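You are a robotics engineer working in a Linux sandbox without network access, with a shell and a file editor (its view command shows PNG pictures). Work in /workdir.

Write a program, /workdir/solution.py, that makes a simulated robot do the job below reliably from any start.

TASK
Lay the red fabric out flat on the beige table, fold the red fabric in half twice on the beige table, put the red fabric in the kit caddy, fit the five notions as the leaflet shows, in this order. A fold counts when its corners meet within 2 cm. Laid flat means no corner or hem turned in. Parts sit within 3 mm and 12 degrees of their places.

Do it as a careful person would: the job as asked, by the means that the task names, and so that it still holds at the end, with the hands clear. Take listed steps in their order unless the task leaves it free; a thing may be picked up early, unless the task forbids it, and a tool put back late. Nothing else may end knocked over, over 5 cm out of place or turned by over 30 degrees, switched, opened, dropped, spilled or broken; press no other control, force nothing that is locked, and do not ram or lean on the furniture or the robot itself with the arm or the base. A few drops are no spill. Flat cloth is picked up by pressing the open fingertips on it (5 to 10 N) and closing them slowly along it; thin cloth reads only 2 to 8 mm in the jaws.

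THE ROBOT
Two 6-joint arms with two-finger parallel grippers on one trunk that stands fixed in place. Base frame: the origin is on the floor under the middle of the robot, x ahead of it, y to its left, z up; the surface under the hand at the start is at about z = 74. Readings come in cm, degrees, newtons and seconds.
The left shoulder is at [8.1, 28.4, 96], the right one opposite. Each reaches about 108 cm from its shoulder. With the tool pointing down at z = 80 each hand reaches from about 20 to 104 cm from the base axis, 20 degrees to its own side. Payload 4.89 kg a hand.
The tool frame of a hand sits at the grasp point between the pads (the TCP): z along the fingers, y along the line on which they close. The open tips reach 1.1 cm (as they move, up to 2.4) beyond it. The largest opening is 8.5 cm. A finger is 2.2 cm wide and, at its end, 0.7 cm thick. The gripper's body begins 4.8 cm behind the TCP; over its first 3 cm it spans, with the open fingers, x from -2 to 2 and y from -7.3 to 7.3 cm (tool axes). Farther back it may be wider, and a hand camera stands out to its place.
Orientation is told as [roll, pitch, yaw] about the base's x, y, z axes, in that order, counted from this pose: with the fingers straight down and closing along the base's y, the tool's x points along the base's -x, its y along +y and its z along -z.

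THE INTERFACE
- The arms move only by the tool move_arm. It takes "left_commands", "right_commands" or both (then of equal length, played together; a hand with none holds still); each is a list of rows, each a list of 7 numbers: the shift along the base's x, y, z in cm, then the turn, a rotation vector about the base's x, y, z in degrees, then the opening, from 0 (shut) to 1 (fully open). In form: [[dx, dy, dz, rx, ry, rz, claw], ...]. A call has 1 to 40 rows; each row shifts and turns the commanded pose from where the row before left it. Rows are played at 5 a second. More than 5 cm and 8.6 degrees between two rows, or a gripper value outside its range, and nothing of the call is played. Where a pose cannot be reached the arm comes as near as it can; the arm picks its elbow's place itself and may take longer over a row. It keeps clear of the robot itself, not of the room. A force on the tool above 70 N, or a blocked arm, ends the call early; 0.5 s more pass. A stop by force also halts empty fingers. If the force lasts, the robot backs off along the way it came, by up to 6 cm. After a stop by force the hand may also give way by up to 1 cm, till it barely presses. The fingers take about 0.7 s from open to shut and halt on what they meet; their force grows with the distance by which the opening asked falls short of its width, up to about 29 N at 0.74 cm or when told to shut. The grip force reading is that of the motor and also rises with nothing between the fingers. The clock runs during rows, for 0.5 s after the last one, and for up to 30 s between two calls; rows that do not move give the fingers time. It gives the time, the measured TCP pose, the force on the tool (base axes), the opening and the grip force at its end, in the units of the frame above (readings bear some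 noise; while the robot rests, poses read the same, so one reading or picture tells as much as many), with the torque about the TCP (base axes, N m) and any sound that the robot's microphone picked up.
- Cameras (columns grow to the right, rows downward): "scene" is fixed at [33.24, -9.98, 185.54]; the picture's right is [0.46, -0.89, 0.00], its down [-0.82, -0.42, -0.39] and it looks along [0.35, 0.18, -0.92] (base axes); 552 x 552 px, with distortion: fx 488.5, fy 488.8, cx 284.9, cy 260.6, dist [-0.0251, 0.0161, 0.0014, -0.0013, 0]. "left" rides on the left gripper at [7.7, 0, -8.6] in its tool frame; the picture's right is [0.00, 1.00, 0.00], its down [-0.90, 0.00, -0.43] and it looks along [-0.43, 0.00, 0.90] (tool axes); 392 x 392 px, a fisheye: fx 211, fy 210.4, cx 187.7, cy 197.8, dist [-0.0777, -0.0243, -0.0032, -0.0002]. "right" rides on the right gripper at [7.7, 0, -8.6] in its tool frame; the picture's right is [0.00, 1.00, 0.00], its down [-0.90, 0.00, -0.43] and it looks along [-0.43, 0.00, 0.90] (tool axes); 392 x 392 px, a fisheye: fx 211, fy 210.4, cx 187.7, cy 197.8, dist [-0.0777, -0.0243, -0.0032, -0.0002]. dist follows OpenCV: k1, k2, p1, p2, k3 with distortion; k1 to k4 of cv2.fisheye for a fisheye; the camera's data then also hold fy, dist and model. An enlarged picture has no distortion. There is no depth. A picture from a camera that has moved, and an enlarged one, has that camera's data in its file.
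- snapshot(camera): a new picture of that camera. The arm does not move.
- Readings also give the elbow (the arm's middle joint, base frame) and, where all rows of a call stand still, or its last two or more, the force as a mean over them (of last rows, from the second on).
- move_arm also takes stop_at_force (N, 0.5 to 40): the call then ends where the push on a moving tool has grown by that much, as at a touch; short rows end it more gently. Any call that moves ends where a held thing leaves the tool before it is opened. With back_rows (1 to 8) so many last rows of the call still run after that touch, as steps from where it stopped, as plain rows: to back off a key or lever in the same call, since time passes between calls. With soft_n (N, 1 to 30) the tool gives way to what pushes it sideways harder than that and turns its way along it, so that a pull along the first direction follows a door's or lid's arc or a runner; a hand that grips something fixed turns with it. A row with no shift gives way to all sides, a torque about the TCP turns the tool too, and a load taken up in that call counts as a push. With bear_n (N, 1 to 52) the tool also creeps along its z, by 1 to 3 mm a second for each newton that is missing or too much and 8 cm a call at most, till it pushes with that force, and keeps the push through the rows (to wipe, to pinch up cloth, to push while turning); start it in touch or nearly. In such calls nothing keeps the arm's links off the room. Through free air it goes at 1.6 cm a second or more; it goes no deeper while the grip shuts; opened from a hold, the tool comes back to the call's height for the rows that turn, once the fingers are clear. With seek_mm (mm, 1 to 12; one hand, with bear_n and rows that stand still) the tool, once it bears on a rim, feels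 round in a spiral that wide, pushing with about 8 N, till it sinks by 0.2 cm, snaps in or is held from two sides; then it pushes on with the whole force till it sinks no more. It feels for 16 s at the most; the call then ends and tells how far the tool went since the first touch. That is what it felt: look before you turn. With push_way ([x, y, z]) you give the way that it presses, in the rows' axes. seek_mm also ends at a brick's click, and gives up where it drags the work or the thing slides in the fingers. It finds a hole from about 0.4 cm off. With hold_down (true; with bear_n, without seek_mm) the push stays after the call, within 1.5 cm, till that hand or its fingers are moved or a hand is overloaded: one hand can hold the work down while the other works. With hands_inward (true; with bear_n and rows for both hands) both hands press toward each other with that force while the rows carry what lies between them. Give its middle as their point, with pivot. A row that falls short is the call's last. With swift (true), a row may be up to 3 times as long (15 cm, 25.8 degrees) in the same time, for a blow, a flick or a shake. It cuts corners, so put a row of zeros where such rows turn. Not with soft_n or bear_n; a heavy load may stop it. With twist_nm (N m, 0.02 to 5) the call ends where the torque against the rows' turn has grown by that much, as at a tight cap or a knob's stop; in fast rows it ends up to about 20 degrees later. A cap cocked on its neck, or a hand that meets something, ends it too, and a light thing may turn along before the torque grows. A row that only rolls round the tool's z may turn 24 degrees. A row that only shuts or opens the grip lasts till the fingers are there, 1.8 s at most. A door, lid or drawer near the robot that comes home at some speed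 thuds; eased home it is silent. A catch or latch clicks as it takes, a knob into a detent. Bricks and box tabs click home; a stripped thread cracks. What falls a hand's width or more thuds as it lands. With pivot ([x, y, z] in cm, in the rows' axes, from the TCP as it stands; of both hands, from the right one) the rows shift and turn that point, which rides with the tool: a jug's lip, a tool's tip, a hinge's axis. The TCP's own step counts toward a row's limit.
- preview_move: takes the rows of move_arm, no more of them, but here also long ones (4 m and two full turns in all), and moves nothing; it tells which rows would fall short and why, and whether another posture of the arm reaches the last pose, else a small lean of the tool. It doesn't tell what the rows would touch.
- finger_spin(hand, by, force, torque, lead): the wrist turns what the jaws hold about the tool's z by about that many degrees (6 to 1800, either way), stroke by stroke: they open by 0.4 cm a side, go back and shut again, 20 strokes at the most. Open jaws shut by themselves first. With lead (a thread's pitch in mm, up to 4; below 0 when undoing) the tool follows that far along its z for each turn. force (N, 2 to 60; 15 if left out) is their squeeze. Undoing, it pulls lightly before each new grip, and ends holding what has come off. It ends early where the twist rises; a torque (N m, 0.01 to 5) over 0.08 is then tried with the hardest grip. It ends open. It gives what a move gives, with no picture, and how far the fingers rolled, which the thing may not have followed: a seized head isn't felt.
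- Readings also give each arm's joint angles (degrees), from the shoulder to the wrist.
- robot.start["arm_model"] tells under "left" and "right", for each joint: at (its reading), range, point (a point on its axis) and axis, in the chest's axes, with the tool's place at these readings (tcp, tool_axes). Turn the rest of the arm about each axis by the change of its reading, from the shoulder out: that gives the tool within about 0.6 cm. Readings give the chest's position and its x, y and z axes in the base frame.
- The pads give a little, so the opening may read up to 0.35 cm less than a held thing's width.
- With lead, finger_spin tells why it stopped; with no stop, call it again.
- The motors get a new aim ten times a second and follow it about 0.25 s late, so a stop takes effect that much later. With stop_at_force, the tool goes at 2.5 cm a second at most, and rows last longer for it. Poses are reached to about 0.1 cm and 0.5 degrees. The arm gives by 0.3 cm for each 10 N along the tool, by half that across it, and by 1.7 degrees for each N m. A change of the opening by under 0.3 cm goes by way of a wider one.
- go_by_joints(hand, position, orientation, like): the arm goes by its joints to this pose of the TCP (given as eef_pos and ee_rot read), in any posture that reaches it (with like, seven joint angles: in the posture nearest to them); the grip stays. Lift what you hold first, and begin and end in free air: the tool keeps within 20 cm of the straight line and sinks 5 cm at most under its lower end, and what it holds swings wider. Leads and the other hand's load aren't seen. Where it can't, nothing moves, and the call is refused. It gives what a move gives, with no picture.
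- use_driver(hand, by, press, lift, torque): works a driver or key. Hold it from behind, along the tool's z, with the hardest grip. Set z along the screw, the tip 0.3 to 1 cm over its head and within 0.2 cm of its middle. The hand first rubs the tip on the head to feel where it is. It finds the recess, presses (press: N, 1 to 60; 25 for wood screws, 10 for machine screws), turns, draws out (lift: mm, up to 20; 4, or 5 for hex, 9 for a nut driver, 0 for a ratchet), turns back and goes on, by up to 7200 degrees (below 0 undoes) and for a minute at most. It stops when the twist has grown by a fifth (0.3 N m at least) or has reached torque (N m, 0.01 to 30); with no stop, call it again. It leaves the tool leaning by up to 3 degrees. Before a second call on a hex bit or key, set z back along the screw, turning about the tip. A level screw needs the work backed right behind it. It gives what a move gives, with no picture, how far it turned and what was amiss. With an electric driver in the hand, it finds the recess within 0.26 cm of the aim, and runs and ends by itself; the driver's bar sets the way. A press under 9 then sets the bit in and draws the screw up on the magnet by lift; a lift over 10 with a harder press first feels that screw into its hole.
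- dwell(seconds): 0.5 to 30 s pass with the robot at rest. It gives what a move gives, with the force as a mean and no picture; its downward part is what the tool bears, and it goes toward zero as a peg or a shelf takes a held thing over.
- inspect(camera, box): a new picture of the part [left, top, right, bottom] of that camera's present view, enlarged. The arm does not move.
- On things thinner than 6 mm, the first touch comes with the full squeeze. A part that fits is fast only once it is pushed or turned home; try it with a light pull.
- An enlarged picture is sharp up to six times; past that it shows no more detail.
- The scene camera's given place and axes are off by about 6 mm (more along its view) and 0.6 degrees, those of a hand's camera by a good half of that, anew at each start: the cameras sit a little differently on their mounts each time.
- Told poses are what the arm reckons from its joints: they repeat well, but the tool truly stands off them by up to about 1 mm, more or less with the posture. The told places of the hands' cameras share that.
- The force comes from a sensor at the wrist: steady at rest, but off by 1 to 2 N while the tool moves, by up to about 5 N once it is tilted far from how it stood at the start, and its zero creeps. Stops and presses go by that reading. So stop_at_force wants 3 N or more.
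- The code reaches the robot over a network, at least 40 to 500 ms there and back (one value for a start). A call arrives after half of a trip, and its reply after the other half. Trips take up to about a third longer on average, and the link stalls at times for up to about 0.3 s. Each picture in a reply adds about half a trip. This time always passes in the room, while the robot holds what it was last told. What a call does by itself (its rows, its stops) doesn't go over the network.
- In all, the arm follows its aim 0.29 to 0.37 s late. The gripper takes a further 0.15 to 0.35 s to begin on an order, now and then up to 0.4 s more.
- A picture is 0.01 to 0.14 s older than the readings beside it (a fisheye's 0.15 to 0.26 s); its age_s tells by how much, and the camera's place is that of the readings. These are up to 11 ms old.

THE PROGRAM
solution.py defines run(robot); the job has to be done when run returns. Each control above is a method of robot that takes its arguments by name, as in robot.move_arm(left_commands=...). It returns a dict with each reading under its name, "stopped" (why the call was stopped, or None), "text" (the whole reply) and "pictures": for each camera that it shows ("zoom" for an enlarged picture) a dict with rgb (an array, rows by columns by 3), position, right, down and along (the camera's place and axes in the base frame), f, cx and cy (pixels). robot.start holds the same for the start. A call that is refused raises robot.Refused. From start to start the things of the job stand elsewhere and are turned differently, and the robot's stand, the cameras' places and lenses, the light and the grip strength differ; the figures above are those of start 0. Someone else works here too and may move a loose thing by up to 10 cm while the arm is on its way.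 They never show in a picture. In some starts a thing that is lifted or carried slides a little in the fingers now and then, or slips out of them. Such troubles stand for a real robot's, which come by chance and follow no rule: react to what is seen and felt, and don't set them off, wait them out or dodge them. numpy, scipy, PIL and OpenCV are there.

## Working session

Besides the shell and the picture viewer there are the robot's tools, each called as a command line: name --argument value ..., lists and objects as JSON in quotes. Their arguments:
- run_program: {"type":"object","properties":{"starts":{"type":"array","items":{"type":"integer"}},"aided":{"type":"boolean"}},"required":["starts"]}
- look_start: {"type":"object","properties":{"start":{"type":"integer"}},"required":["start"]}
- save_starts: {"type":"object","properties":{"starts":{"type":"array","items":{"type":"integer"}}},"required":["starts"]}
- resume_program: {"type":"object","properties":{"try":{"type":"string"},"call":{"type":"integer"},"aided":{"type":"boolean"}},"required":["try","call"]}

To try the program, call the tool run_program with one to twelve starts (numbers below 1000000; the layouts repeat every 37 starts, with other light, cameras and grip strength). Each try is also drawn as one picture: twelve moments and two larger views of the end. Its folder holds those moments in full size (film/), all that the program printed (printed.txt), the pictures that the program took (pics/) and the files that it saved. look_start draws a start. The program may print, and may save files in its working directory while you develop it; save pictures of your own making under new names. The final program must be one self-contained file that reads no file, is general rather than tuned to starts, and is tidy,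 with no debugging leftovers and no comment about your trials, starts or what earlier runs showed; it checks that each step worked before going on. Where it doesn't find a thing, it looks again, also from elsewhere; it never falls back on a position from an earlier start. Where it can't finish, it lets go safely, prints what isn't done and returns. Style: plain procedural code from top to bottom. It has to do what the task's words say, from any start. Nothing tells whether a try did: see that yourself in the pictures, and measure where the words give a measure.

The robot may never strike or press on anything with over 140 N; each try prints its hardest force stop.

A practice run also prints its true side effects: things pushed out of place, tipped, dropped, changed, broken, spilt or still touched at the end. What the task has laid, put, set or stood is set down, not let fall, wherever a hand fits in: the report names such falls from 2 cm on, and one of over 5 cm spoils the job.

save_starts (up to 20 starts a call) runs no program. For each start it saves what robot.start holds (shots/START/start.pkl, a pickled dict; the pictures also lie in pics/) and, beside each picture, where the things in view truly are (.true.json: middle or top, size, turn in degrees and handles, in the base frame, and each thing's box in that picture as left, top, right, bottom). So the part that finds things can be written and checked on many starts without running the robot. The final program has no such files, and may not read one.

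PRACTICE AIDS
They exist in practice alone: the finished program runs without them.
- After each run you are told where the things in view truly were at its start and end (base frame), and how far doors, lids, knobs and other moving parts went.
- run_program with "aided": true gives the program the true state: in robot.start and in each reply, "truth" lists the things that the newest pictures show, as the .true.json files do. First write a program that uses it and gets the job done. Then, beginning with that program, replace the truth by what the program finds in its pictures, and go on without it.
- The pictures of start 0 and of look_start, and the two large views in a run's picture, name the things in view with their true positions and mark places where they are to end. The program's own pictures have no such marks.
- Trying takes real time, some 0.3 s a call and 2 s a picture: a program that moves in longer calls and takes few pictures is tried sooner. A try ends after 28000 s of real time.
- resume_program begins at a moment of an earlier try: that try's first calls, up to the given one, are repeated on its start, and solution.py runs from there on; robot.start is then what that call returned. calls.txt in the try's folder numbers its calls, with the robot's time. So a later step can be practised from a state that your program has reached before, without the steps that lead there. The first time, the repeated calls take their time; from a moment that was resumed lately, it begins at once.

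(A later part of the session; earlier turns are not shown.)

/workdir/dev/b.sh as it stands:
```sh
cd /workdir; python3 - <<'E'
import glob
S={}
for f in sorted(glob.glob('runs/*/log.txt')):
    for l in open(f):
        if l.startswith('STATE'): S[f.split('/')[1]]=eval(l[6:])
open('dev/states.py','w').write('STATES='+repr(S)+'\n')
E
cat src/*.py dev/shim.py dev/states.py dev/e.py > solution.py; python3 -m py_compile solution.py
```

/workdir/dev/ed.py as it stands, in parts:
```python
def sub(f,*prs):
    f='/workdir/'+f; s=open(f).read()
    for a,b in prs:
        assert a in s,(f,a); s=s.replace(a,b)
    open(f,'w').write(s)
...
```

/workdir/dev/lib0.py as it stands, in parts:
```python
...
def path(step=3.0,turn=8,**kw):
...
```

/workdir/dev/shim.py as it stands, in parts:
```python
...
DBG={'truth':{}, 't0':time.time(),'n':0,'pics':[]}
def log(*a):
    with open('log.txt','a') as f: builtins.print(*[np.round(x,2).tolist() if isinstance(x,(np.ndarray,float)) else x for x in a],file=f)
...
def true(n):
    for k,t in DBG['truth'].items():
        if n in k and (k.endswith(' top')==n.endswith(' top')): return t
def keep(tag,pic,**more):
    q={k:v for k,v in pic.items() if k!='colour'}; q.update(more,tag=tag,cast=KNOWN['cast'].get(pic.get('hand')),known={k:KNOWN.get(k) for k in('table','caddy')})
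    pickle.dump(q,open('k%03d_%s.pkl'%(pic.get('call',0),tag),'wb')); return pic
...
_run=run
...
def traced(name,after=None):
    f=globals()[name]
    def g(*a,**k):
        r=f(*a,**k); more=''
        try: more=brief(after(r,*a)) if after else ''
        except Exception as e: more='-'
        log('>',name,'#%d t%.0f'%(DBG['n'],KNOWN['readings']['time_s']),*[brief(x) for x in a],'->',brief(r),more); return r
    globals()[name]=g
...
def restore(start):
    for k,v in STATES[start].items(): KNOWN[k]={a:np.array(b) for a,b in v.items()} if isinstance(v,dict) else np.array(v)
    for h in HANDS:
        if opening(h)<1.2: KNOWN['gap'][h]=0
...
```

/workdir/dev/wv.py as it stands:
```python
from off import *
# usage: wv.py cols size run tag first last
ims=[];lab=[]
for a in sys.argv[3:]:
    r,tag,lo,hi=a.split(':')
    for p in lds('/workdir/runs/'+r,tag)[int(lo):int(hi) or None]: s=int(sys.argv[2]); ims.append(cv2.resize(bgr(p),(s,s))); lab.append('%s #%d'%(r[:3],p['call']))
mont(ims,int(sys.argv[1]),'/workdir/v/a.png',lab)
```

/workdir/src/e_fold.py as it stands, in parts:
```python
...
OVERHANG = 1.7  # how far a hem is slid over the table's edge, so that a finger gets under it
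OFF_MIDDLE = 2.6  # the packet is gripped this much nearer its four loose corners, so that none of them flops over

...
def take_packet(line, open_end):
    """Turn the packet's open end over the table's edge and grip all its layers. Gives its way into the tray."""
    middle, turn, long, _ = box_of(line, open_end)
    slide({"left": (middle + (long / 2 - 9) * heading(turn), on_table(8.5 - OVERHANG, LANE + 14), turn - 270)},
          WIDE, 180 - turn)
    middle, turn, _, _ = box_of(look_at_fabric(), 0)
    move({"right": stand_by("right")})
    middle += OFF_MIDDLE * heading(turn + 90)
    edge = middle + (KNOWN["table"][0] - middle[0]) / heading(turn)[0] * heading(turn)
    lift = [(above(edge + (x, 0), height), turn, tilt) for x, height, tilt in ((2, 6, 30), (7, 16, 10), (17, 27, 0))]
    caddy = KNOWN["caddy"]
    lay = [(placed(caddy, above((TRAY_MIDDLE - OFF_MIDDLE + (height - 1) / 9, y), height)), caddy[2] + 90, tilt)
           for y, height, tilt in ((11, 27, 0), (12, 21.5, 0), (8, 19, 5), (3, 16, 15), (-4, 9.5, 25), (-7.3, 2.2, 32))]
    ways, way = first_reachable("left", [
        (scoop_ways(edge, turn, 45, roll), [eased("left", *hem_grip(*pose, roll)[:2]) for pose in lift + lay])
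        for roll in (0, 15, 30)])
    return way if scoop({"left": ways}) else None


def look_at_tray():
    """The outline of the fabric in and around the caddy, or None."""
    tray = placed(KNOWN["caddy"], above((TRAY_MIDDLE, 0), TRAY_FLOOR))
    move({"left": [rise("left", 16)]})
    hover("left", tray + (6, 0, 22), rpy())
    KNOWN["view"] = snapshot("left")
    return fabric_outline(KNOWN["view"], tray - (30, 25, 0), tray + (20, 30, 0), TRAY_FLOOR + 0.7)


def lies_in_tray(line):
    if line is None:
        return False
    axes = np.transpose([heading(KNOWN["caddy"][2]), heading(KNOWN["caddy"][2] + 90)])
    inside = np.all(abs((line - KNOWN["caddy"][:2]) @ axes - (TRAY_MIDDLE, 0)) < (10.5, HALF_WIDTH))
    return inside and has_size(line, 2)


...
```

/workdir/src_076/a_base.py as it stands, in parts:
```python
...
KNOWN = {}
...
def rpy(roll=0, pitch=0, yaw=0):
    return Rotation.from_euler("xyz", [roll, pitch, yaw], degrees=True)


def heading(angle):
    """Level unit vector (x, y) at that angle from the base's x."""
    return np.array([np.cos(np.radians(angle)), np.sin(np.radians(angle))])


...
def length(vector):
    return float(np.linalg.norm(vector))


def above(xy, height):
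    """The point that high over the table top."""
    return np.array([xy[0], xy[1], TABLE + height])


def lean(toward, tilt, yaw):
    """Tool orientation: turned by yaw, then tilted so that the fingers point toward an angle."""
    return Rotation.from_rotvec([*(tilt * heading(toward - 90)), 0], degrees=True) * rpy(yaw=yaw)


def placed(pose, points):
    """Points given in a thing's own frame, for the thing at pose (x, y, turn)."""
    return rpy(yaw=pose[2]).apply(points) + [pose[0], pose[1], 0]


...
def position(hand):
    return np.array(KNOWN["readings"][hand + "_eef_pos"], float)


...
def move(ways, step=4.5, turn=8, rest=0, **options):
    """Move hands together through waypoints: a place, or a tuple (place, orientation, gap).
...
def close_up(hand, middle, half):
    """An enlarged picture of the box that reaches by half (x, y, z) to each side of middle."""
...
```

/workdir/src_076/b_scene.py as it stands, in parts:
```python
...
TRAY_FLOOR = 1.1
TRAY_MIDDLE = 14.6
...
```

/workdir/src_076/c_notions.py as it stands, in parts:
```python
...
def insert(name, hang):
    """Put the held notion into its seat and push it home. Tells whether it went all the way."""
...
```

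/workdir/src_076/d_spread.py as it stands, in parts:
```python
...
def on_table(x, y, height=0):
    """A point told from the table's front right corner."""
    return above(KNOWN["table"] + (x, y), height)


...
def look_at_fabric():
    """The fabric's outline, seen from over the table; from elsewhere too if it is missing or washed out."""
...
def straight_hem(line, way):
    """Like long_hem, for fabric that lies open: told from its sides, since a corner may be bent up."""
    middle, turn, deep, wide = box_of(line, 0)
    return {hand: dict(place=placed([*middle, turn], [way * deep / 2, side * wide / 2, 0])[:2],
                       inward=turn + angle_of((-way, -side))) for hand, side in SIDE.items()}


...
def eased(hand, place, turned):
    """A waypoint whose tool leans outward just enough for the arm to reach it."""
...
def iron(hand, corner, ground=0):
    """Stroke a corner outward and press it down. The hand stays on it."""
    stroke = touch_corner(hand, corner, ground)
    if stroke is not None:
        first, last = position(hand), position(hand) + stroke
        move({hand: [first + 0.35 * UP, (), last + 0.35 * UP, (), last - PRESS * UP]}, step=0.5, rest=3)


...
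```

```bash
cd /workdir && grep -n "TRAY\|HALF_WIDTH" src/b_scene.py src/c_notions.py | head; sed -n 1,60p src/b_scene.py; tail -32 runs/076_start123/log.txt | cut -c1-260
```

```text
src/b_scene.py:8:TRAY_RIM = 3.7
src/b_scene.py:9:TRAY_FLOOR = 1.1
src/b_scene.py:10:TRAY_MIDDLE = 14.6
src/b_scene.py:11:HALF_WIDTH = 13.7
src/b_scene.py:43:             outline((-3.5, -HALF_WIDTH), (3, -HALF_WIDTH), STRIP_TOP),
src/b_scene.py:44:             outline((3, HALF_WIDTH), (-3.5, HALF_WIDTH), STRIP_TOP)]
src/b_scene.py:111:    if abs(high[1] - low[1] - 1.92 * HALF_WIDTH) > 2.5:
src/c_notions.py:38:    return x > -4 and abs(y) < HALF_WIDTH
src/c_notions.py:130:    found = [[*seat_of("thimble"), 0.8, TRAY_RIM]] + [[*place, 3.5, 3.5] for place in KNOWN["heap"]]
src/c_notions.py:132:        for y in np.linspace(1 - HALF_WIDTH, HALF_WIDTH - 1, 18):

# ---------------------------------------------------------------- the table and the caddy

# The caddy's own frame: origin midway along its row of seats, x toward the tray, y along the row.
MAT_TOP = 0.3
SEAT_FLOOR = 1.2
STRIP_TOP = 2.2
TRAY_RIM = 3.7
TRAY_FLOOR = 1.1
TRAY_MIDDLE = 14.6
HALF_WIDTH = 13.7

# In the leaflet's order. seat: place along the row; grip: height of the fingertips on it; tint: hue, hue range
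# and least saturation of the part that gives it away; area: how large that part shows; mark: how high it shows
# over the foot; seated: how high it may show over the table once fitted; barrel: its length on a pen;
# on_wood: the barrel's tint where it mirrors the caddy.
NOTIONS = {
    "tape measure": dict(seat=2.7, radius=2.5, height=2.2, grip=1.15,
                         tint=(60, 17, 0.35), area=(14, 30), mark=2.0, seated=3.45),
    "pincushion": dict(seat=9.8, radius=2.4, height=4.1, grip=1.2,
                       tint=(125, 40, 0.18), area=(0.3, 2), mark=4.0, seated=5.45),
    "chalk liner": dict(seat=-7.1, radius=0.75, height=6.0, grip=2.6, barrel=4.0, on_wood=(235, 40, 0.12),
                        tint=(217, 20, 0.3), area=(0.6, 9), mark=2.0, seated=5.0),
    "glue pen": dict(seat=-3.0, radius=1.0, height=7.2, grip=3.4, barrel=5.0, on_wood=(297, 45, 0.17),
                     tint=(278, 34, 0.2), area=(1.2, 14), mark=2.3, seated=5.6),
    "thimble": dict(seat=-11.0, radius=1.0, height=2.3, grip=0.45,
                    tint=(47, 8.5, 0.52), area=(1.5, 7), mark=1.0, seated=3.7),
}
WOOD = (35, 10, 0.2)
TOMATO = (359, 12, 0.6)
BRASS_ON_WOOD = (37, 6, 0.76)


def outline(first, last, height):
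    """Edge points along a straight outline: place, normal to its right, and 1 to mark an outline."""
    points = np.linspace(above(first, height), above(last, height), int(2 * length(np.subtract(last, first))))
    normal = [*heading(angle_of(np.subtract(last, first)) - 90), 0]
    return np.hstack([points, np.tile([*normal, 1], (len(points), 1))])


def caddy_edges(hidden):
    edges = [outline((-4, 13), (-4, -13), STRIP_TOP),
             outline((-3.5, -HALF_WIDTH), (3, -HALF_WIDTH), STRIP_TOP),
             outline((3, HALF_WIDTH), (-3.5, HALF_WIDTH), STRIP_TOP)]
    for name, notion in NOTIONS.items():
        if name not in ("thimble", *hidden, *KNOWN["fitted"]):
            spokes = np.array([[*heading(angle), 0] for angle in range(0, 360, 12)])
            rim = above((0, notion["seat"]), STRIP_TOP) + (notion["radius"] + 0.04) * spokes
            edges.append(np.hstack([rim, -spokes, np.zeros((len(rim), 1))]))
    return np.vstack(edges)


def table_edges():
    return np.vstack([outline((0, 40), (0, 1), 0), outline((1, 0), (35, 0), 0)])


def match_edges(picture, edges, pose, span):
    """Where, within span of each edge point, the picture darkens most steeply."""
    points, normals = placed(pose, edges[:, :3]), rpy(yaw=pose[2]).apply(edges[:, 3:6])
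    steps = np.arange(-span - 0.3, span + 0.3, 0.02)
  #311 t=647 l2 [55.24, -2.91, 79.29] [0.2, -0.1, -90.0] F[0.4, 0.1, -0.7] o8.51
  #312 t=651 l15 [60.53, 33.05, 104.03] [-0.2, 0.4, -0.2] F[0.6, -0.3, -0.3] o8.51 r15 [60.55, -52.91, 103.96] [-0.1, 0.0, 0.1] F[-0.2, -0.4, 0.1] o8.51
  #314 t=654 r10 [70.52, -18.88, 103.97] [-0.1, 0.0, 0.1] F[-0.7, -0.5, 0.0] o8.51
TRUE look#315 area 364 [[46.4, 4.4, 74.0], [47.4, 4.3, 74.1], [47.4, 4.1, 73.8], [46.7, 4.5, 74.6]] 30:0.7 21:0.4 32:1.1 01:1.0 31:0.9 02:1.1 0.27 76.1
  #316 t=657 r9 [60.5, -52.91, 103.97] [0.1, -0.1, 0.1] F[0.0, 0.3, 0.3] o8.51
  #318 t=662 l20 [45.36, -0.09, 80.4] [45.1, -0.3, -90.6] F[-0.9, 1.4, -1.8] o6.05
  #319 t=667 l18 [49.76, -0.11, 78.21] [44.9, 0.1, -90.9] F[-1.1, 0.9, -2.9] o6.05
  #320 t=670 l12 [47.18, -0.26, 76.55] [45.3, -0.2, -90.9] F[0.1, 1.6, 0.5] o0.33
> scoop #320 t670 {'left': ['..', '..']} -> True 
  #321 t=679 l40 [74.09, 23.07, 103.23] [-0.4, 0.3, -39.3] F[0.2, 0.5, -0.2] o0.33
  #322 t=688 l40 [77.9, 21.41, 78.26] [32.3, -0.3, 0.1] F[0.9, 2.2, 3.0] o0.33
  #323 t=689 l1 [77.89, 21.4, 78.26] [31.9, 0.0, 0.1] F[0.7, 1.9, 3.4] o0.33
  #324 t=690 l4 [77.92, 22.19, 78.65] [31.9, 0.0, 0.1] F[1.1, 0.9, -0.8] o4.00
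  #325 t=694 l13 [77.88, 19.24, 88.68] [31.8, 0.0, 0.0] F[0.1, 1.6, -0.5] o4.00
  #326 t=695 l1 [77.83, 19.23, 90.04] [31.8, 0.0, 0.0] F[0.1, 1.4, -0.2] o4.00
  #328 t=697 l6 [86.42, 29.92, 97.13] [0.2, -0.2, 0.0] F[0.0, 0.3, -0.7] o8.51
TRUE look#329 area 356 [[73.3, 19.2, 75.3], [73.8, 20.3, 75.2], [76.8, 20.0, 75.2], [73.0, 19.8, 75.9]] 30:0.9 21:3.0 32:3.9 01:1.2 31:1.2 02:3.6 0.25 77.6
> has_size #329 t697 .. 2 -> True [[23.22, 16.31], [90.2, 22.18, 15.56], 356.31]
> lies_in_tray #329 t697 .. -> True 
  #330 t=701 l11 [75.83, 22.07, 78.77] [0.1, 0.2, -44.7] F[-0.6, 0.6, 0.1] o0.00
  #331 t=703 l9 [75.85, 22.07, 77.92] [0.1, 0.2, -44.7] F[-0.9, 0.7, 1.6] o0.00 stopped in row 7 (left hand): the force on the tool changed by as much as was asked; the commanded pose now lies on the row's line, as far along as th
  #332 t=706 l13 [73.71, 19.96, 77.76] [0.1, 0.2, -44.7] F[-0.3, 1.0, 1.3] o0.00
  #333 t=708 l3 [73.65, 20.01, 89.97] [-0.1, 0.2, -44.7] F[0.0, 1.3, -0.5] o0.00
  #335 t=710 l8 [86.4, 29.99, 97.06] [0.0, 0.0, -0.1] F[-0.2, 0.9, 0.0] o8.51
TRUE look#336 area 356 [[73.3, 19.2, 75.4], [73.7, 20.2, 75.2], [76.7, 20.0, 75.2], [73.0, 19.8, 76.0]] 30:0.9 21:3.0 32:3.8 01:1.1 31:1.1 02:3.5 0.25 77.6
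> has_size #336 t710 .. 2 -> True [[23.2, 16.32], [90.13, 22.07, 15.57], 355.96]
> lies_in_tray #336 t710 .. -> True 
> corner_offset #336 t710 [1, 'right'] {'place': [72.8, 19.16], 'inward': 45.13} 1.9 -> [0.3, 0.7] [0.95, [0.2, 0.64]]
> corners_meet #336 t710 .. [1, 'right'] [-1, 'right'] 1.9 [1.4, 1.5] -> True 
  #337 t=712 l1 [86.43, 29.98, 99.06] [0.0, 0.0, -0.1] F[0.2, 0.7, -0.2] o8.51
  #338 t=713 r1 [60.52, -52.9, 104.01] [-0.1, 0.0, 0.1] F[0.0, -0.5, 0.0] o8.51
real 1092.62 sim 712.8
```

```bash
cd /workdir && cat > dev/e.py <<'E'
def corners(tag):
    C=np.array(true('red fabric')['own_corners']); log('SPREAD',tag,max(length(a-b) for a in C for b in C),C-position('left'))
def experiment(robot):
    restore('076_start123'); line=look_at_fabric(); corners('table')
    way=take_packet(line,90); corners('turned')
    tray=placed(KNOWN['caddy'],above((TRAY_MIDDLE,0),0))
    move({'left':way[:4]},step=1.5); move({'right':[eased('right',tray+(-26,-44,16),lean(50,60,50))]})
    def shot(): keep('w',close_up('right',position('left')-(0,0,5),(9,5,6))); corners('w')
    for w in way[3:]: move({'left':[w]},step=1.5); shot()
    back = heading(KNOWN["caddy"][2] - 90)
    move({"left": [(position("left") + [*(-0.8 * back), 0.5], None, 4.0)]}, rest=3)
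    move({"left": [position("left") + [*(far * back), up] for far, up in ((1.5, 0.7), (2.8, 3), (3, 10))]}, step=1); shot()
    look_at_tray(); corners('tray')
E
bash dev/b.sh
```

```text
(no output)
```

resume_program --try "076_start123" --call 306 --aided true

```text
start 123: the program ran to its end; ended at 715 s after 42 calls; force stops 0; side effects: none; picture: runs/079_start123/film.png
truly, at the start (base frame, cm): red fabric middle [67.4, -7.9, 76.3], its own corners [[72.6, -13.9, 75.8], [69.8, 4.3, 74.2], [68.0, -12.8, 79.3], [63.4, -22.3, 74.1]], 19% lying open; beige table top [91.5, 27.0, 74.0], turned 90.0 degrees; kit caddy top [80.3, 30.0, 75.1], turned -90.0 degrees; fabric glue pen middle [68.7, 5.3, 77.6], turned 121.0 degrees; round tape measure middle [54.7, 40.6, 75.4], turned -54.0 degrees; brass thimble middle [52.6, 52.9, 75.1], turned -92.0 degrees; pincushion middle [52.6, 28.5, 76.3], turned 12.0 degrees; chalk liner middle [62.9, 9.9, 77.0], turned 21.0 degrees; black class mat middle [71.0, 30.0, 74.1], turned -90.0 degrees; kit caddy middle [76.2, 30.0, 76.0], turned -90.0 degrees
truly, at the end (base frame, cm): red fabric middle [80.7, 30.5, 75.9], its own corners [[73.8, 19.3, 75.3], [74.0, 20.4, 75.3], [74.7, 19.8, 75.1], [73.2, 20.1, 75.8]], 25% lying open; beige table top [91.5, 27.0, 74.0], turned 90.0 degrees; kit caddy top [80.3, 30.0, 75.1], turned -90.0 degrees; fabric glue pen middle [57.5, 19.8, 77.9], turned 121.0 degrees; round tape measure middle [54.7, 40.6, 75.4], turned -54.0 degrees; brass thimble middle [52.6, 52.9, 75.1], turned -92.0 degrees; pincushion middle [52.6, 28.5, 76.3], turned 12.0 degrees; chalk liner middle [57.5, 33.9, 77.3], turned 21.0 degrees; kit caddy middle [76.2, 30.0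, 76.0], turned -90.0 degrees; black class mat middle [71.0, 30.0, 74.1], turned -90.0 degrees; leaflet middle [108.5, 8.9, 87.3], turned -97.0 degrees
```

```bash
cd /workdir; grep -h "SPREAD\|Error\|real" runs/079*/log.txt | cut -c1-200; cd dev; python3 wv.py 4 380 079_start123:w:0:999
```

```text
SPREAD table 1.11 [[15.6, -33.13, -29.71], [15.5, -34.23, -29.81], [15.3, -34.13, -29.91], [15.7, -33.43, -29.31]]
SPREAD turned 2.37 [[-0.74, 4.36, -0.09], [0.06, 4.06, -0.89], [-0.24, 3.96, -1.59], [0.16, 4.36, 0.71]]
SPREAD w 4.16 [[-4.31, -0.56, 0.33], [-3.91, -0.76, -0.77], [-2.91, -2.36, -1.07], [-4.31, 1.34, 0.23]]
SPREAD w 4.08 [[-4.33, -0.57, 0.36], [-3.83, -0.67, -0.74], [-2.83, -2.27, -1.04], [-4.33, 1.33, 0.16]]
SPREAD w 3.76 [[-4.33, -0.56, 0.3], [-3.83, -0.66, -0.8], [-2.93, -2.16, -1.2], [-4.43, 0.94, 0.3]]
SPREAD w 3.55 [[-4.3, -0.72, 0.05], [-3.8, -0.52, -1.05], [-2.8, -1.92, -1.75], [-4.5, 0.38, 0.35]]
SPREAD w 3.61 [[-4.26, -0.78, -0.01], [-4.06, -0.18, -1.31], [-2.76, -1.68, -1.91], [-4.56, 0.32, 0.49]]
SPREAD w 3.37 [[-4.24, -0.8, -0.2], [-4.04, -0.1, -1.3], [-2.94, -1.3, -2.2], [-4.64, 0.0, 0.4]]
SPREAD w 1.68 [[-4.1, 0.06, -13.49], [-3.9, 1.16, -13.49], [-3.2, 0.56, -13.69], [-4.7, 0.86, -12.99]]
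SPREAD tray 1.68 [[-12.61, -10.65, -21.78], [-12.41, -9.55, -21.78], [-11.71, -10.15, -21.98], [-13.21, -9.85, -21.28]]
real 973.93 sim 714.6
```

View /workdir/v/a.png

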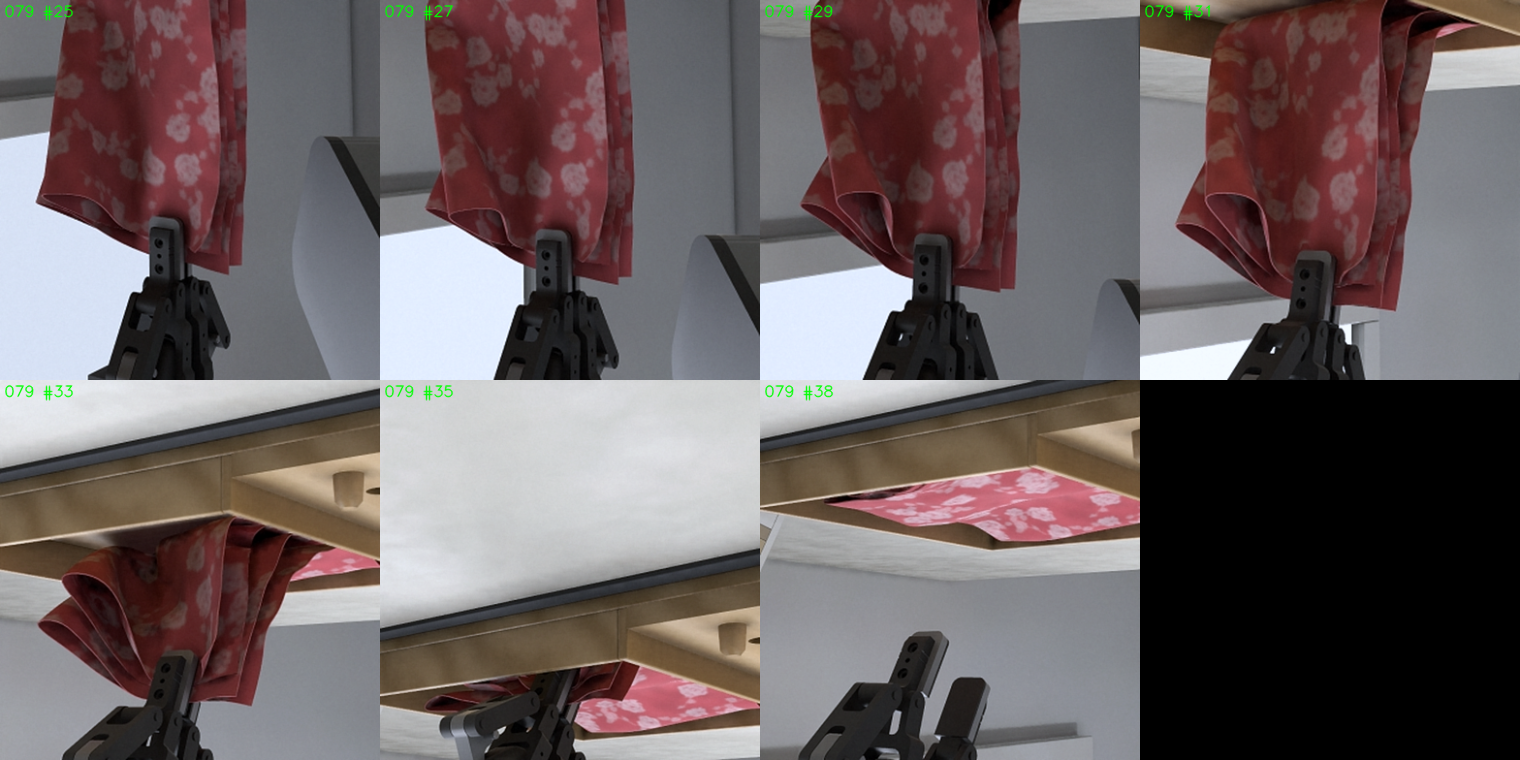

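```bash
cd /workdir && cat > dev/e.py <<'E'
OFF_MIDDLE=2.0
def corners(tag):
    C=np.array(true('red fabric')['own_corners']); log('SPREAD',tag,max(length(a-b) for a in C for b in C),C,position('left'))
def experiment(robot):
    restore('076_start123'); line=look_at_fabric(); corners('table')
    way=take_packet(line,90); corners('turned')
    tray=placed(KNOWN['caddy'],above((TRAY_MIDDLE,0),0))
    move({'left':way},step=1.5); move({'right':[eased('right',tray+(-36,-36,22),lean(35,50,35))]})
    P=position('left')
    def shot(): keep('w',close_up('right',P-(0,0,2),(8,4,3))); corners('w')
    shot()
    back = heading(KNOWN["caddy"][2] - 90); near=-heading(KNOWN["caddy"][2])
    move({"left": [(position("left") + [*(-0.8 * back), 0.5], None, 4.0)]}, rest=3); shot()
    for w in [position("left") + [*(far * back+ n*near), up] for n,far, up in ((1.5,0,0),(3.5,0,0),(4,1.5, 0.7), (4,2.8, 3), (4,3, 10))]:
        move({"left": [w]}, step=1); shot()
    look_at_tray(); corners('tray')
E
bash dev/b.sh
```

```text
(no output)
```

resume_program --try "076_start123" --call 306 --aided true

```text
start 123: the program ran to its end; ended at 711 s after 40 calls; force stops 0; side effects: none; picture: runs/080_start123/film.png
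truly, at the start (base frame, cm): red fabric middle [67.4, -7.9, 76.3], its own corners [[72.6, -13.9, 75.8], [69.8, 4.3, 74.2], [68.0, -12.8, 79.3], [63.4, -22.3, 74.1]], 19% lying open; beige table top [91.5, 27.0, 74.0], turned 90.0 degrees; kit caddy top [80.3, 30.0, 75.1], turned -90.0 degrees; fabric glue pen middle [68.7, 5.3, 77.6], turned 121.0 degrees; round tape measure middle [54.7, 40.6, 75.4], turned -54.0 degrees; brass thimble middle [52.6, 52.9, 75.1], turned -92.0 degrees; pincushion middle [52.6, 28.5, 76.3], turned 12.0 degrees; chalk liner middle [62.9, 9.9, 77.0], turned 21.0 degrees; black class mat middle [71.0, 30.0, 74.1], turned -90.0 degrees; kit caddy middle [76.2, 30.0, 76.0], turned -90.0 degrees
truly, at the end (base frame, cm): red fabric middle [80.9, 30.7, 75.5], its own corners [[73.3, 19.7, 75.6], [73.7, 20.2, 75.4], [73.8, 20.1, 75.1], [73.0, 20.2, 76.2]], 26% lying open; beige table top [91.5, 27.0, 74.0], turned 90.0 degrees; kit caddy top [80.4, 30.0, 75.1], turned -90.0 degrees; fabric glue pen middle [57.5, 19.8, 77.9], turned 121.0 degrees; round tape measure middle [54.7, 40.6, 75.4], turned -54.0 degrees; brass thimble middle [52.6, 52.9, 75.1], turned -92.0 degrees; pincushion middle [52.6, 28.5, 76.3], turned 12.0 degrees; chalk liner middle [57.5, 33.9, 77.3], turned 21.0 degrees; kit caddy middle [76.2, 30.0, 76.0], turned -90.0 degrees; black class mat middle [71.0, 30.0, 74.1], turned -90.0 degrees; leaflet middle [108.5, 8.9, 87.3], turned -97.0 degrees
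```

```bash
cd /workdir; grep -h "SPREAD\|Error\|real" runs/080*/log.txt | cut -c1-200; cd dev; python3 wv.py 4 380 080_start123:w:0:999
```

```text
SPREAD table 1.11 [[76.2, 0.0, 74.3], [76.1, -1.1, 74.2], [75.9, -1.0, 74.1], [76.3, -0.3, 74.7]] [60.55, 33.15, 104.07]
SPREAD turned 2.24 [[46.5, 4.2, 76.6], [47.3, 4.0, 75.7], [47.1, 3.8, 75.1], [47.3, 4.2, 77.3]] [47.21, -0.71, 76.6]
SPREAD w 2.41 [[73.6, 20.7, 78.3], [74.1, 21.1, 77.2], [74.4, 20.4, 76.6], [73.4, 21.3, 78.6]] [78.48, 21.42, 78.25]
SPREAD w 2.09 [[73.5, 20.2, 77.5], [74.0, 20.6, 76.8], [74.2, 20.2, 76.2], [73.2, 20.9, 77.9]] [78.45, 22.26, 78.66]
SPREAD w 1.93 [[73.4, 20.4, 77.8], [73.7, 21.0, 77.1], [73.9, 20.5, 76.5], [73.2, 21.1, 78.2]] [76.95, 22.25, 78.67]
SPREAD w 1.63 [[73.5, 20.7, 78.1], [73.8, 21.2, 77.3], [73.8, 21.0, 77.0], [73.3, 21.4, 78.5]] [74.95, 22.27, 78.68]
SPREAD w 2.73 [[73.4, 20.0, 76.9], [73.8, 20.3, 76.0], [73.8, 20.1, 75.1], [73.2, 20.7, 77.7]] [74.49, 20.74, 79.35]
SPREAD w 1.36 [[73.3, 19.7, 75.6], [73.7, 20.2, 75.4], [73.8, 20.1, 75.1], [73.0, 20.2, 76.2]] [74.42, 19.46, 81.66]
SPREAD w 1.36 [[73.3, 19.7, 75.6], [73.7, 20.2, 75.4], [73.8, 20.1, 75.1], [73.0, 20.2, 76.2]] [74.42, 19.2, 88.68]
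SPREAD tray 1.36 [[73.3, 19.7, 75.6], [73.7, 20.2, 75.4], [73.8, 20.1, 75.1], [73.0, 20.2, 76.2]] [86.3, 29.9, 97.12]
real 122.21 sim 710.3
```

View /workdir/v/a.png

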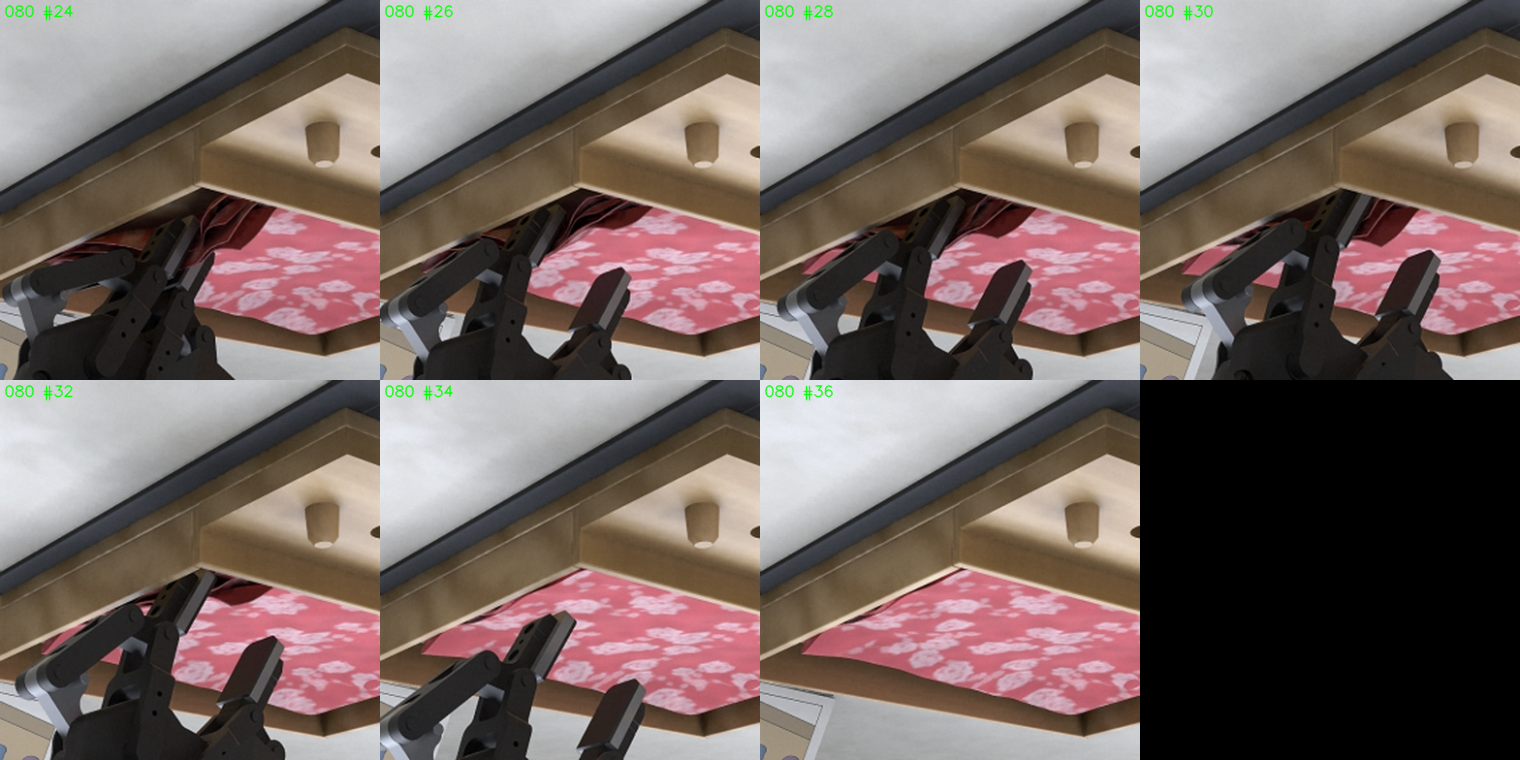

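```bash
cd /workdir && python3 - <<'E'
import sys; sys.path.insert(0,'dev')
from ed import *
sub('src/e_fold.py',("OFF_MIDDLE = 2.6","OFF_MIDDLE = 2.0"),("on_table(8.5 - OVERHANG","on_table(8.3 - OVERHANG"),
('''    back = heading(KNOWN["caddy"][2] - 90)
    move({"left": [(position("left") + [*(-0.8 * back), 0.5], None, 4.0)]}, rest=3)
    move({"left": [position("left") + [*(far * back), up] for far, up in ((1.5, 0.7), (2.8, 3), (3, 10))]}, step=1)
''','''    let_packet_go()
'''),
('''def look_at_tray():''','''def let_packet_go():
    """Open the jaws and draw the lower finger out by way of the loose corners, so that none is left curled under."""
    turned = rpy(yaw=KNOWN["caddy"][2])
    move({"left": [(position("left") + turned.apply((0, 0.8, 0.5)), None, 4.0)]}, rest=3)
    way = turned.apply([(-3.4, 0, -0.2), (-4.8, -1.5, 0.6), (-5, -2.8, 3), (-5, -3, 10)])
    move({"left": position("left") + way}, step=0.8)


def look_at_tray():'''))
E
cat dev/e_full.py; cat > dev/e.py <<'E'
def experiment(robot):
    restore('076_start123'); line=look_at_fabric()
    way=take_packet(line,90); move({"left": way}, step=1.5, rest=1); let_packet_go(); line=look_at_tray(); iron("left", straight_hem(line, -1)["right"], TRAY_FLOOR); lies_in_tray(look_at_tray())
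E
bash dev/b.sh
```

```text
CAP=1800
class Cap(Exception): pass
_oo=take_diagonal
def take_diagonal(h):
    if KNOWN['readings']['time_s']>CAP-400: raise Cap()
    return _oo(h)
_sf=spread_fabric
def spread_fabric():
    if KNOWN['readings']['time_s']>CAP-500: raise Cap()
    return _sf()
_sn=sight_notion
def sight_notion(n):
    r=_sn(n)
    if r and length(r[0][:2]-seat_of(n))<3: log('> seat',n.split()[0],np.array([length(r[0][:2]-seat_of(n)),r[0][2]-TABLE]),'-> ')
    return r
def experiment(robot):
    get_ready()
    guarded(put_fabric_away)
    for n in NOTIONS:
        if KNOWN['readings']['time_s']<CAP: guarded(fit_notion,n)
    withdraw()
```

resume_program --try "076_start123" --call 306 --aided true

```text
start 123: the program ran to its end; ended at 717 s after 36 calls; force stops 0; side effects: none; picture: runs/081_start123/film.png
truly, at the start (base frame, cm): red fabric middle [67.4, -7.9, 76.3], its own corners [[72.6, -13.9, 75.8], [69.8, 4.3, 74.2], [68.0, -12.8, 79.3], [63.4, -22.3, 74.1]], 19% lying open; beige table top [91.5, 27.0, 74.0], turned 90.0 degrees; kit caddy top [80.3, 30.0, 75.1], turned -90.0 degrees; fabric glue pen middle [68.7, 5.3, 77.6], turned 121.0 degrees; round tape measure middle [54.7, 40.6, 75.4], turned -54.0 degrees; brass thimble middle [52.6, 52.9, 75.1], turned -92.0 degrees; pincushion middle [52.6, 28.5, 76.3], turned 12.0 degrees; chalk liner middle [62.9, 9.9, 77.0], turned 21.0 degrees; black class mat middle [71.0, 30.0, 74.1], turned -90.0 degrees; kit caddy middle [76.2, 30.0, 76.0], turned -90.0 degrees
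truly, at the end (base frame, cm): red fabric middle [80.8, 30.3, 75.5], its own corners [[73.1, 19.6, 75.6], [73.6, 20.0, 75.4], [73.7, 19.8, 75.1], [72.8, 20.1, 76.1]], 26% lying open; beige table top [91.5, 27.0, 74.0], turned 90.0 degrees; kit caddy top [80.4, 30.0, 75.1], turned -90.0 degrees; fabric glue pen middle [57.5, 19.8, 77.9], turned 121.0 degrees; round tape measure middle [54.7, 40.6, 75.4], turned -54.0 degrees; brass thimble middle [52.6, 52.9, 75.1], turned -92.0 degrees; pincushion middle [52.6, 28.5, 76.3], turned 12.0 degrees; chalk liner middle [57.5, 33.9, 77.3], turned 21.0 degrees; kit caddy middle [76.2, 30.0, 76.0], turned -90.0 degrees; black class mat middle [71.0, 30.0, 74.1], turned -90.0 degrees; leaflet middle [108.5, 8.9, 87.3], turned -97.0 degrees
```

```bash
cd /workdir; tail -22 runs/081*/log.txt | cut -c1-200
```

```text
  #16 t=662 r9 [60.47, -53.0, 104.0] [0.2, -0.1, 0.2] F[-0.7, 0.0, 0.5] o8.51
  #18 t=666 l20 [45.35, -0.77, 80.32] [45.1, 0.0, -90.2] F[-0.6, 1.3, -2.2] o6.05
  #19 t=671 l18 [49.67, -0.71, 78.24] [45.1, 0.1, -90.7] F[-0.3, 1.1, -2.3] o6.05
  #20 t=674 l12 [47.19, -0.75, 76.53] [45.4, -0.1, -90.7] F[0.8, 1.5, 1.1] o0.33
> scoop #20 t674 {'left': ['..', '..']} -> True 
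  #21 t=683 l40 [74.32, 22.91, 103.22] [-0.7, -0.2, -39.4] F[-0.4, 0.4, -0.7] o0.33
  #22 t=692 l40 [78.49, 21.36, 78.26] [32.1, -0.1, -0.1] F[0.7, 1.1, 1.9] o0.33
  #23 t=693 l1 [78.48, 21.36, 78.27] [32.1, -0.1, -0.1] F[0.8, 1.6, 1.5] o0.33
  #24 t=695 l4 [78.53, 22.2, 78.66] [32.0, 0.3, -0.1] F[0.0, 1.1, 0.1] o4.05
  #25 t=700 l21 [73.48, 19.21, 88.72] [31.9, 0.4, -0.1] F[0.2, 0.4, -0.1] o4.05
  #26 t=701 l1 [73.47, 19.23, 89.95] [31.9, 0.3, -0.2] F[0.4, 1.4, -0.2] o4.05
  #28 t=703 l7 [86.31, 29.92, 97.15] [0.2, -0.2, 0.1] F[0.0, 0.4, 0.2] o8.51
TRUE look#29 area 359 [[73.1, 19.7, 75.6], [73.6, 20.0, 75.3], [73.7, 19.8, 75.1], [72.8, 20.1, 76.1]] 30:0.7 21:0.3 32:1.4 01:0.7 31:1.1 02:0.8 0.26 77.5
  #30 t=707 l12 [75.79, 22.47, 78.83] [0.1, 0.3, -47.4] F[-0.5, 1.0, -0.3] o0.00
  #31 t=709 l9 [75.84, 22.45, 77.87] [0.1, 0.3, -47.4] F[-0.2, 0.9, 2.0] o0.00 stopped in row 7 (left hand): the force on the tool changed by as much as was asked; the commanded pose now lies on the r
  #32 t=713 l13 [73.65, 20.38, 77.79] [0.2, 0.2, -47.4] F[-0.6, 1.7, 3.3] o0.00
  #33 t=714 l3 [73.57, 20.37, 89.9] [0.1, 0.2, -47.4] F[-0.2, 0.9, -0.4] o0.00
  #35 t=717 l8 [86.35, 29.99, 97.04] [0.0, 0.1, -0.1] F[-0.2, 1.5, -0.2] o8.51
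TRUE look#36 area 359 [[73.1, 19.6, 75.6], [73.6, 20.0, 75.4], [73.7, 19.8, 75.1], [72.8, 20.1, 76.1]] 30:0.8 21:0.4 32:1.4 01:0.7 31:1.1 02:0.8 0.26 77.5
> has_size #36 t717 .. 2 -> True [[23.26, 16.41], [87.3, 22.41, 15.54], 358.97]
> lies_in_tray #36 t717 .. -> True 
real 121.92 sim 716.8
```

```bash
cd /workdir && cp -r src src_082 && cat > dev/e_un.py <<'E'
class Cap(Exception): pass
_mv2=move
def move(*a,**k):
    if time.time()-DBG['t0']>3300: raise Cap()
    return _mv2(*a,**k)
traced('untuck'); traced('hem_is_covered'); traced('corners_meet')
def _np(r,line): return ''
def experiment(robot):
    _run(robot)
E
cp dev/e_un.py dev/e.py; bash dev/b.sh
```

```text
(no output)
```

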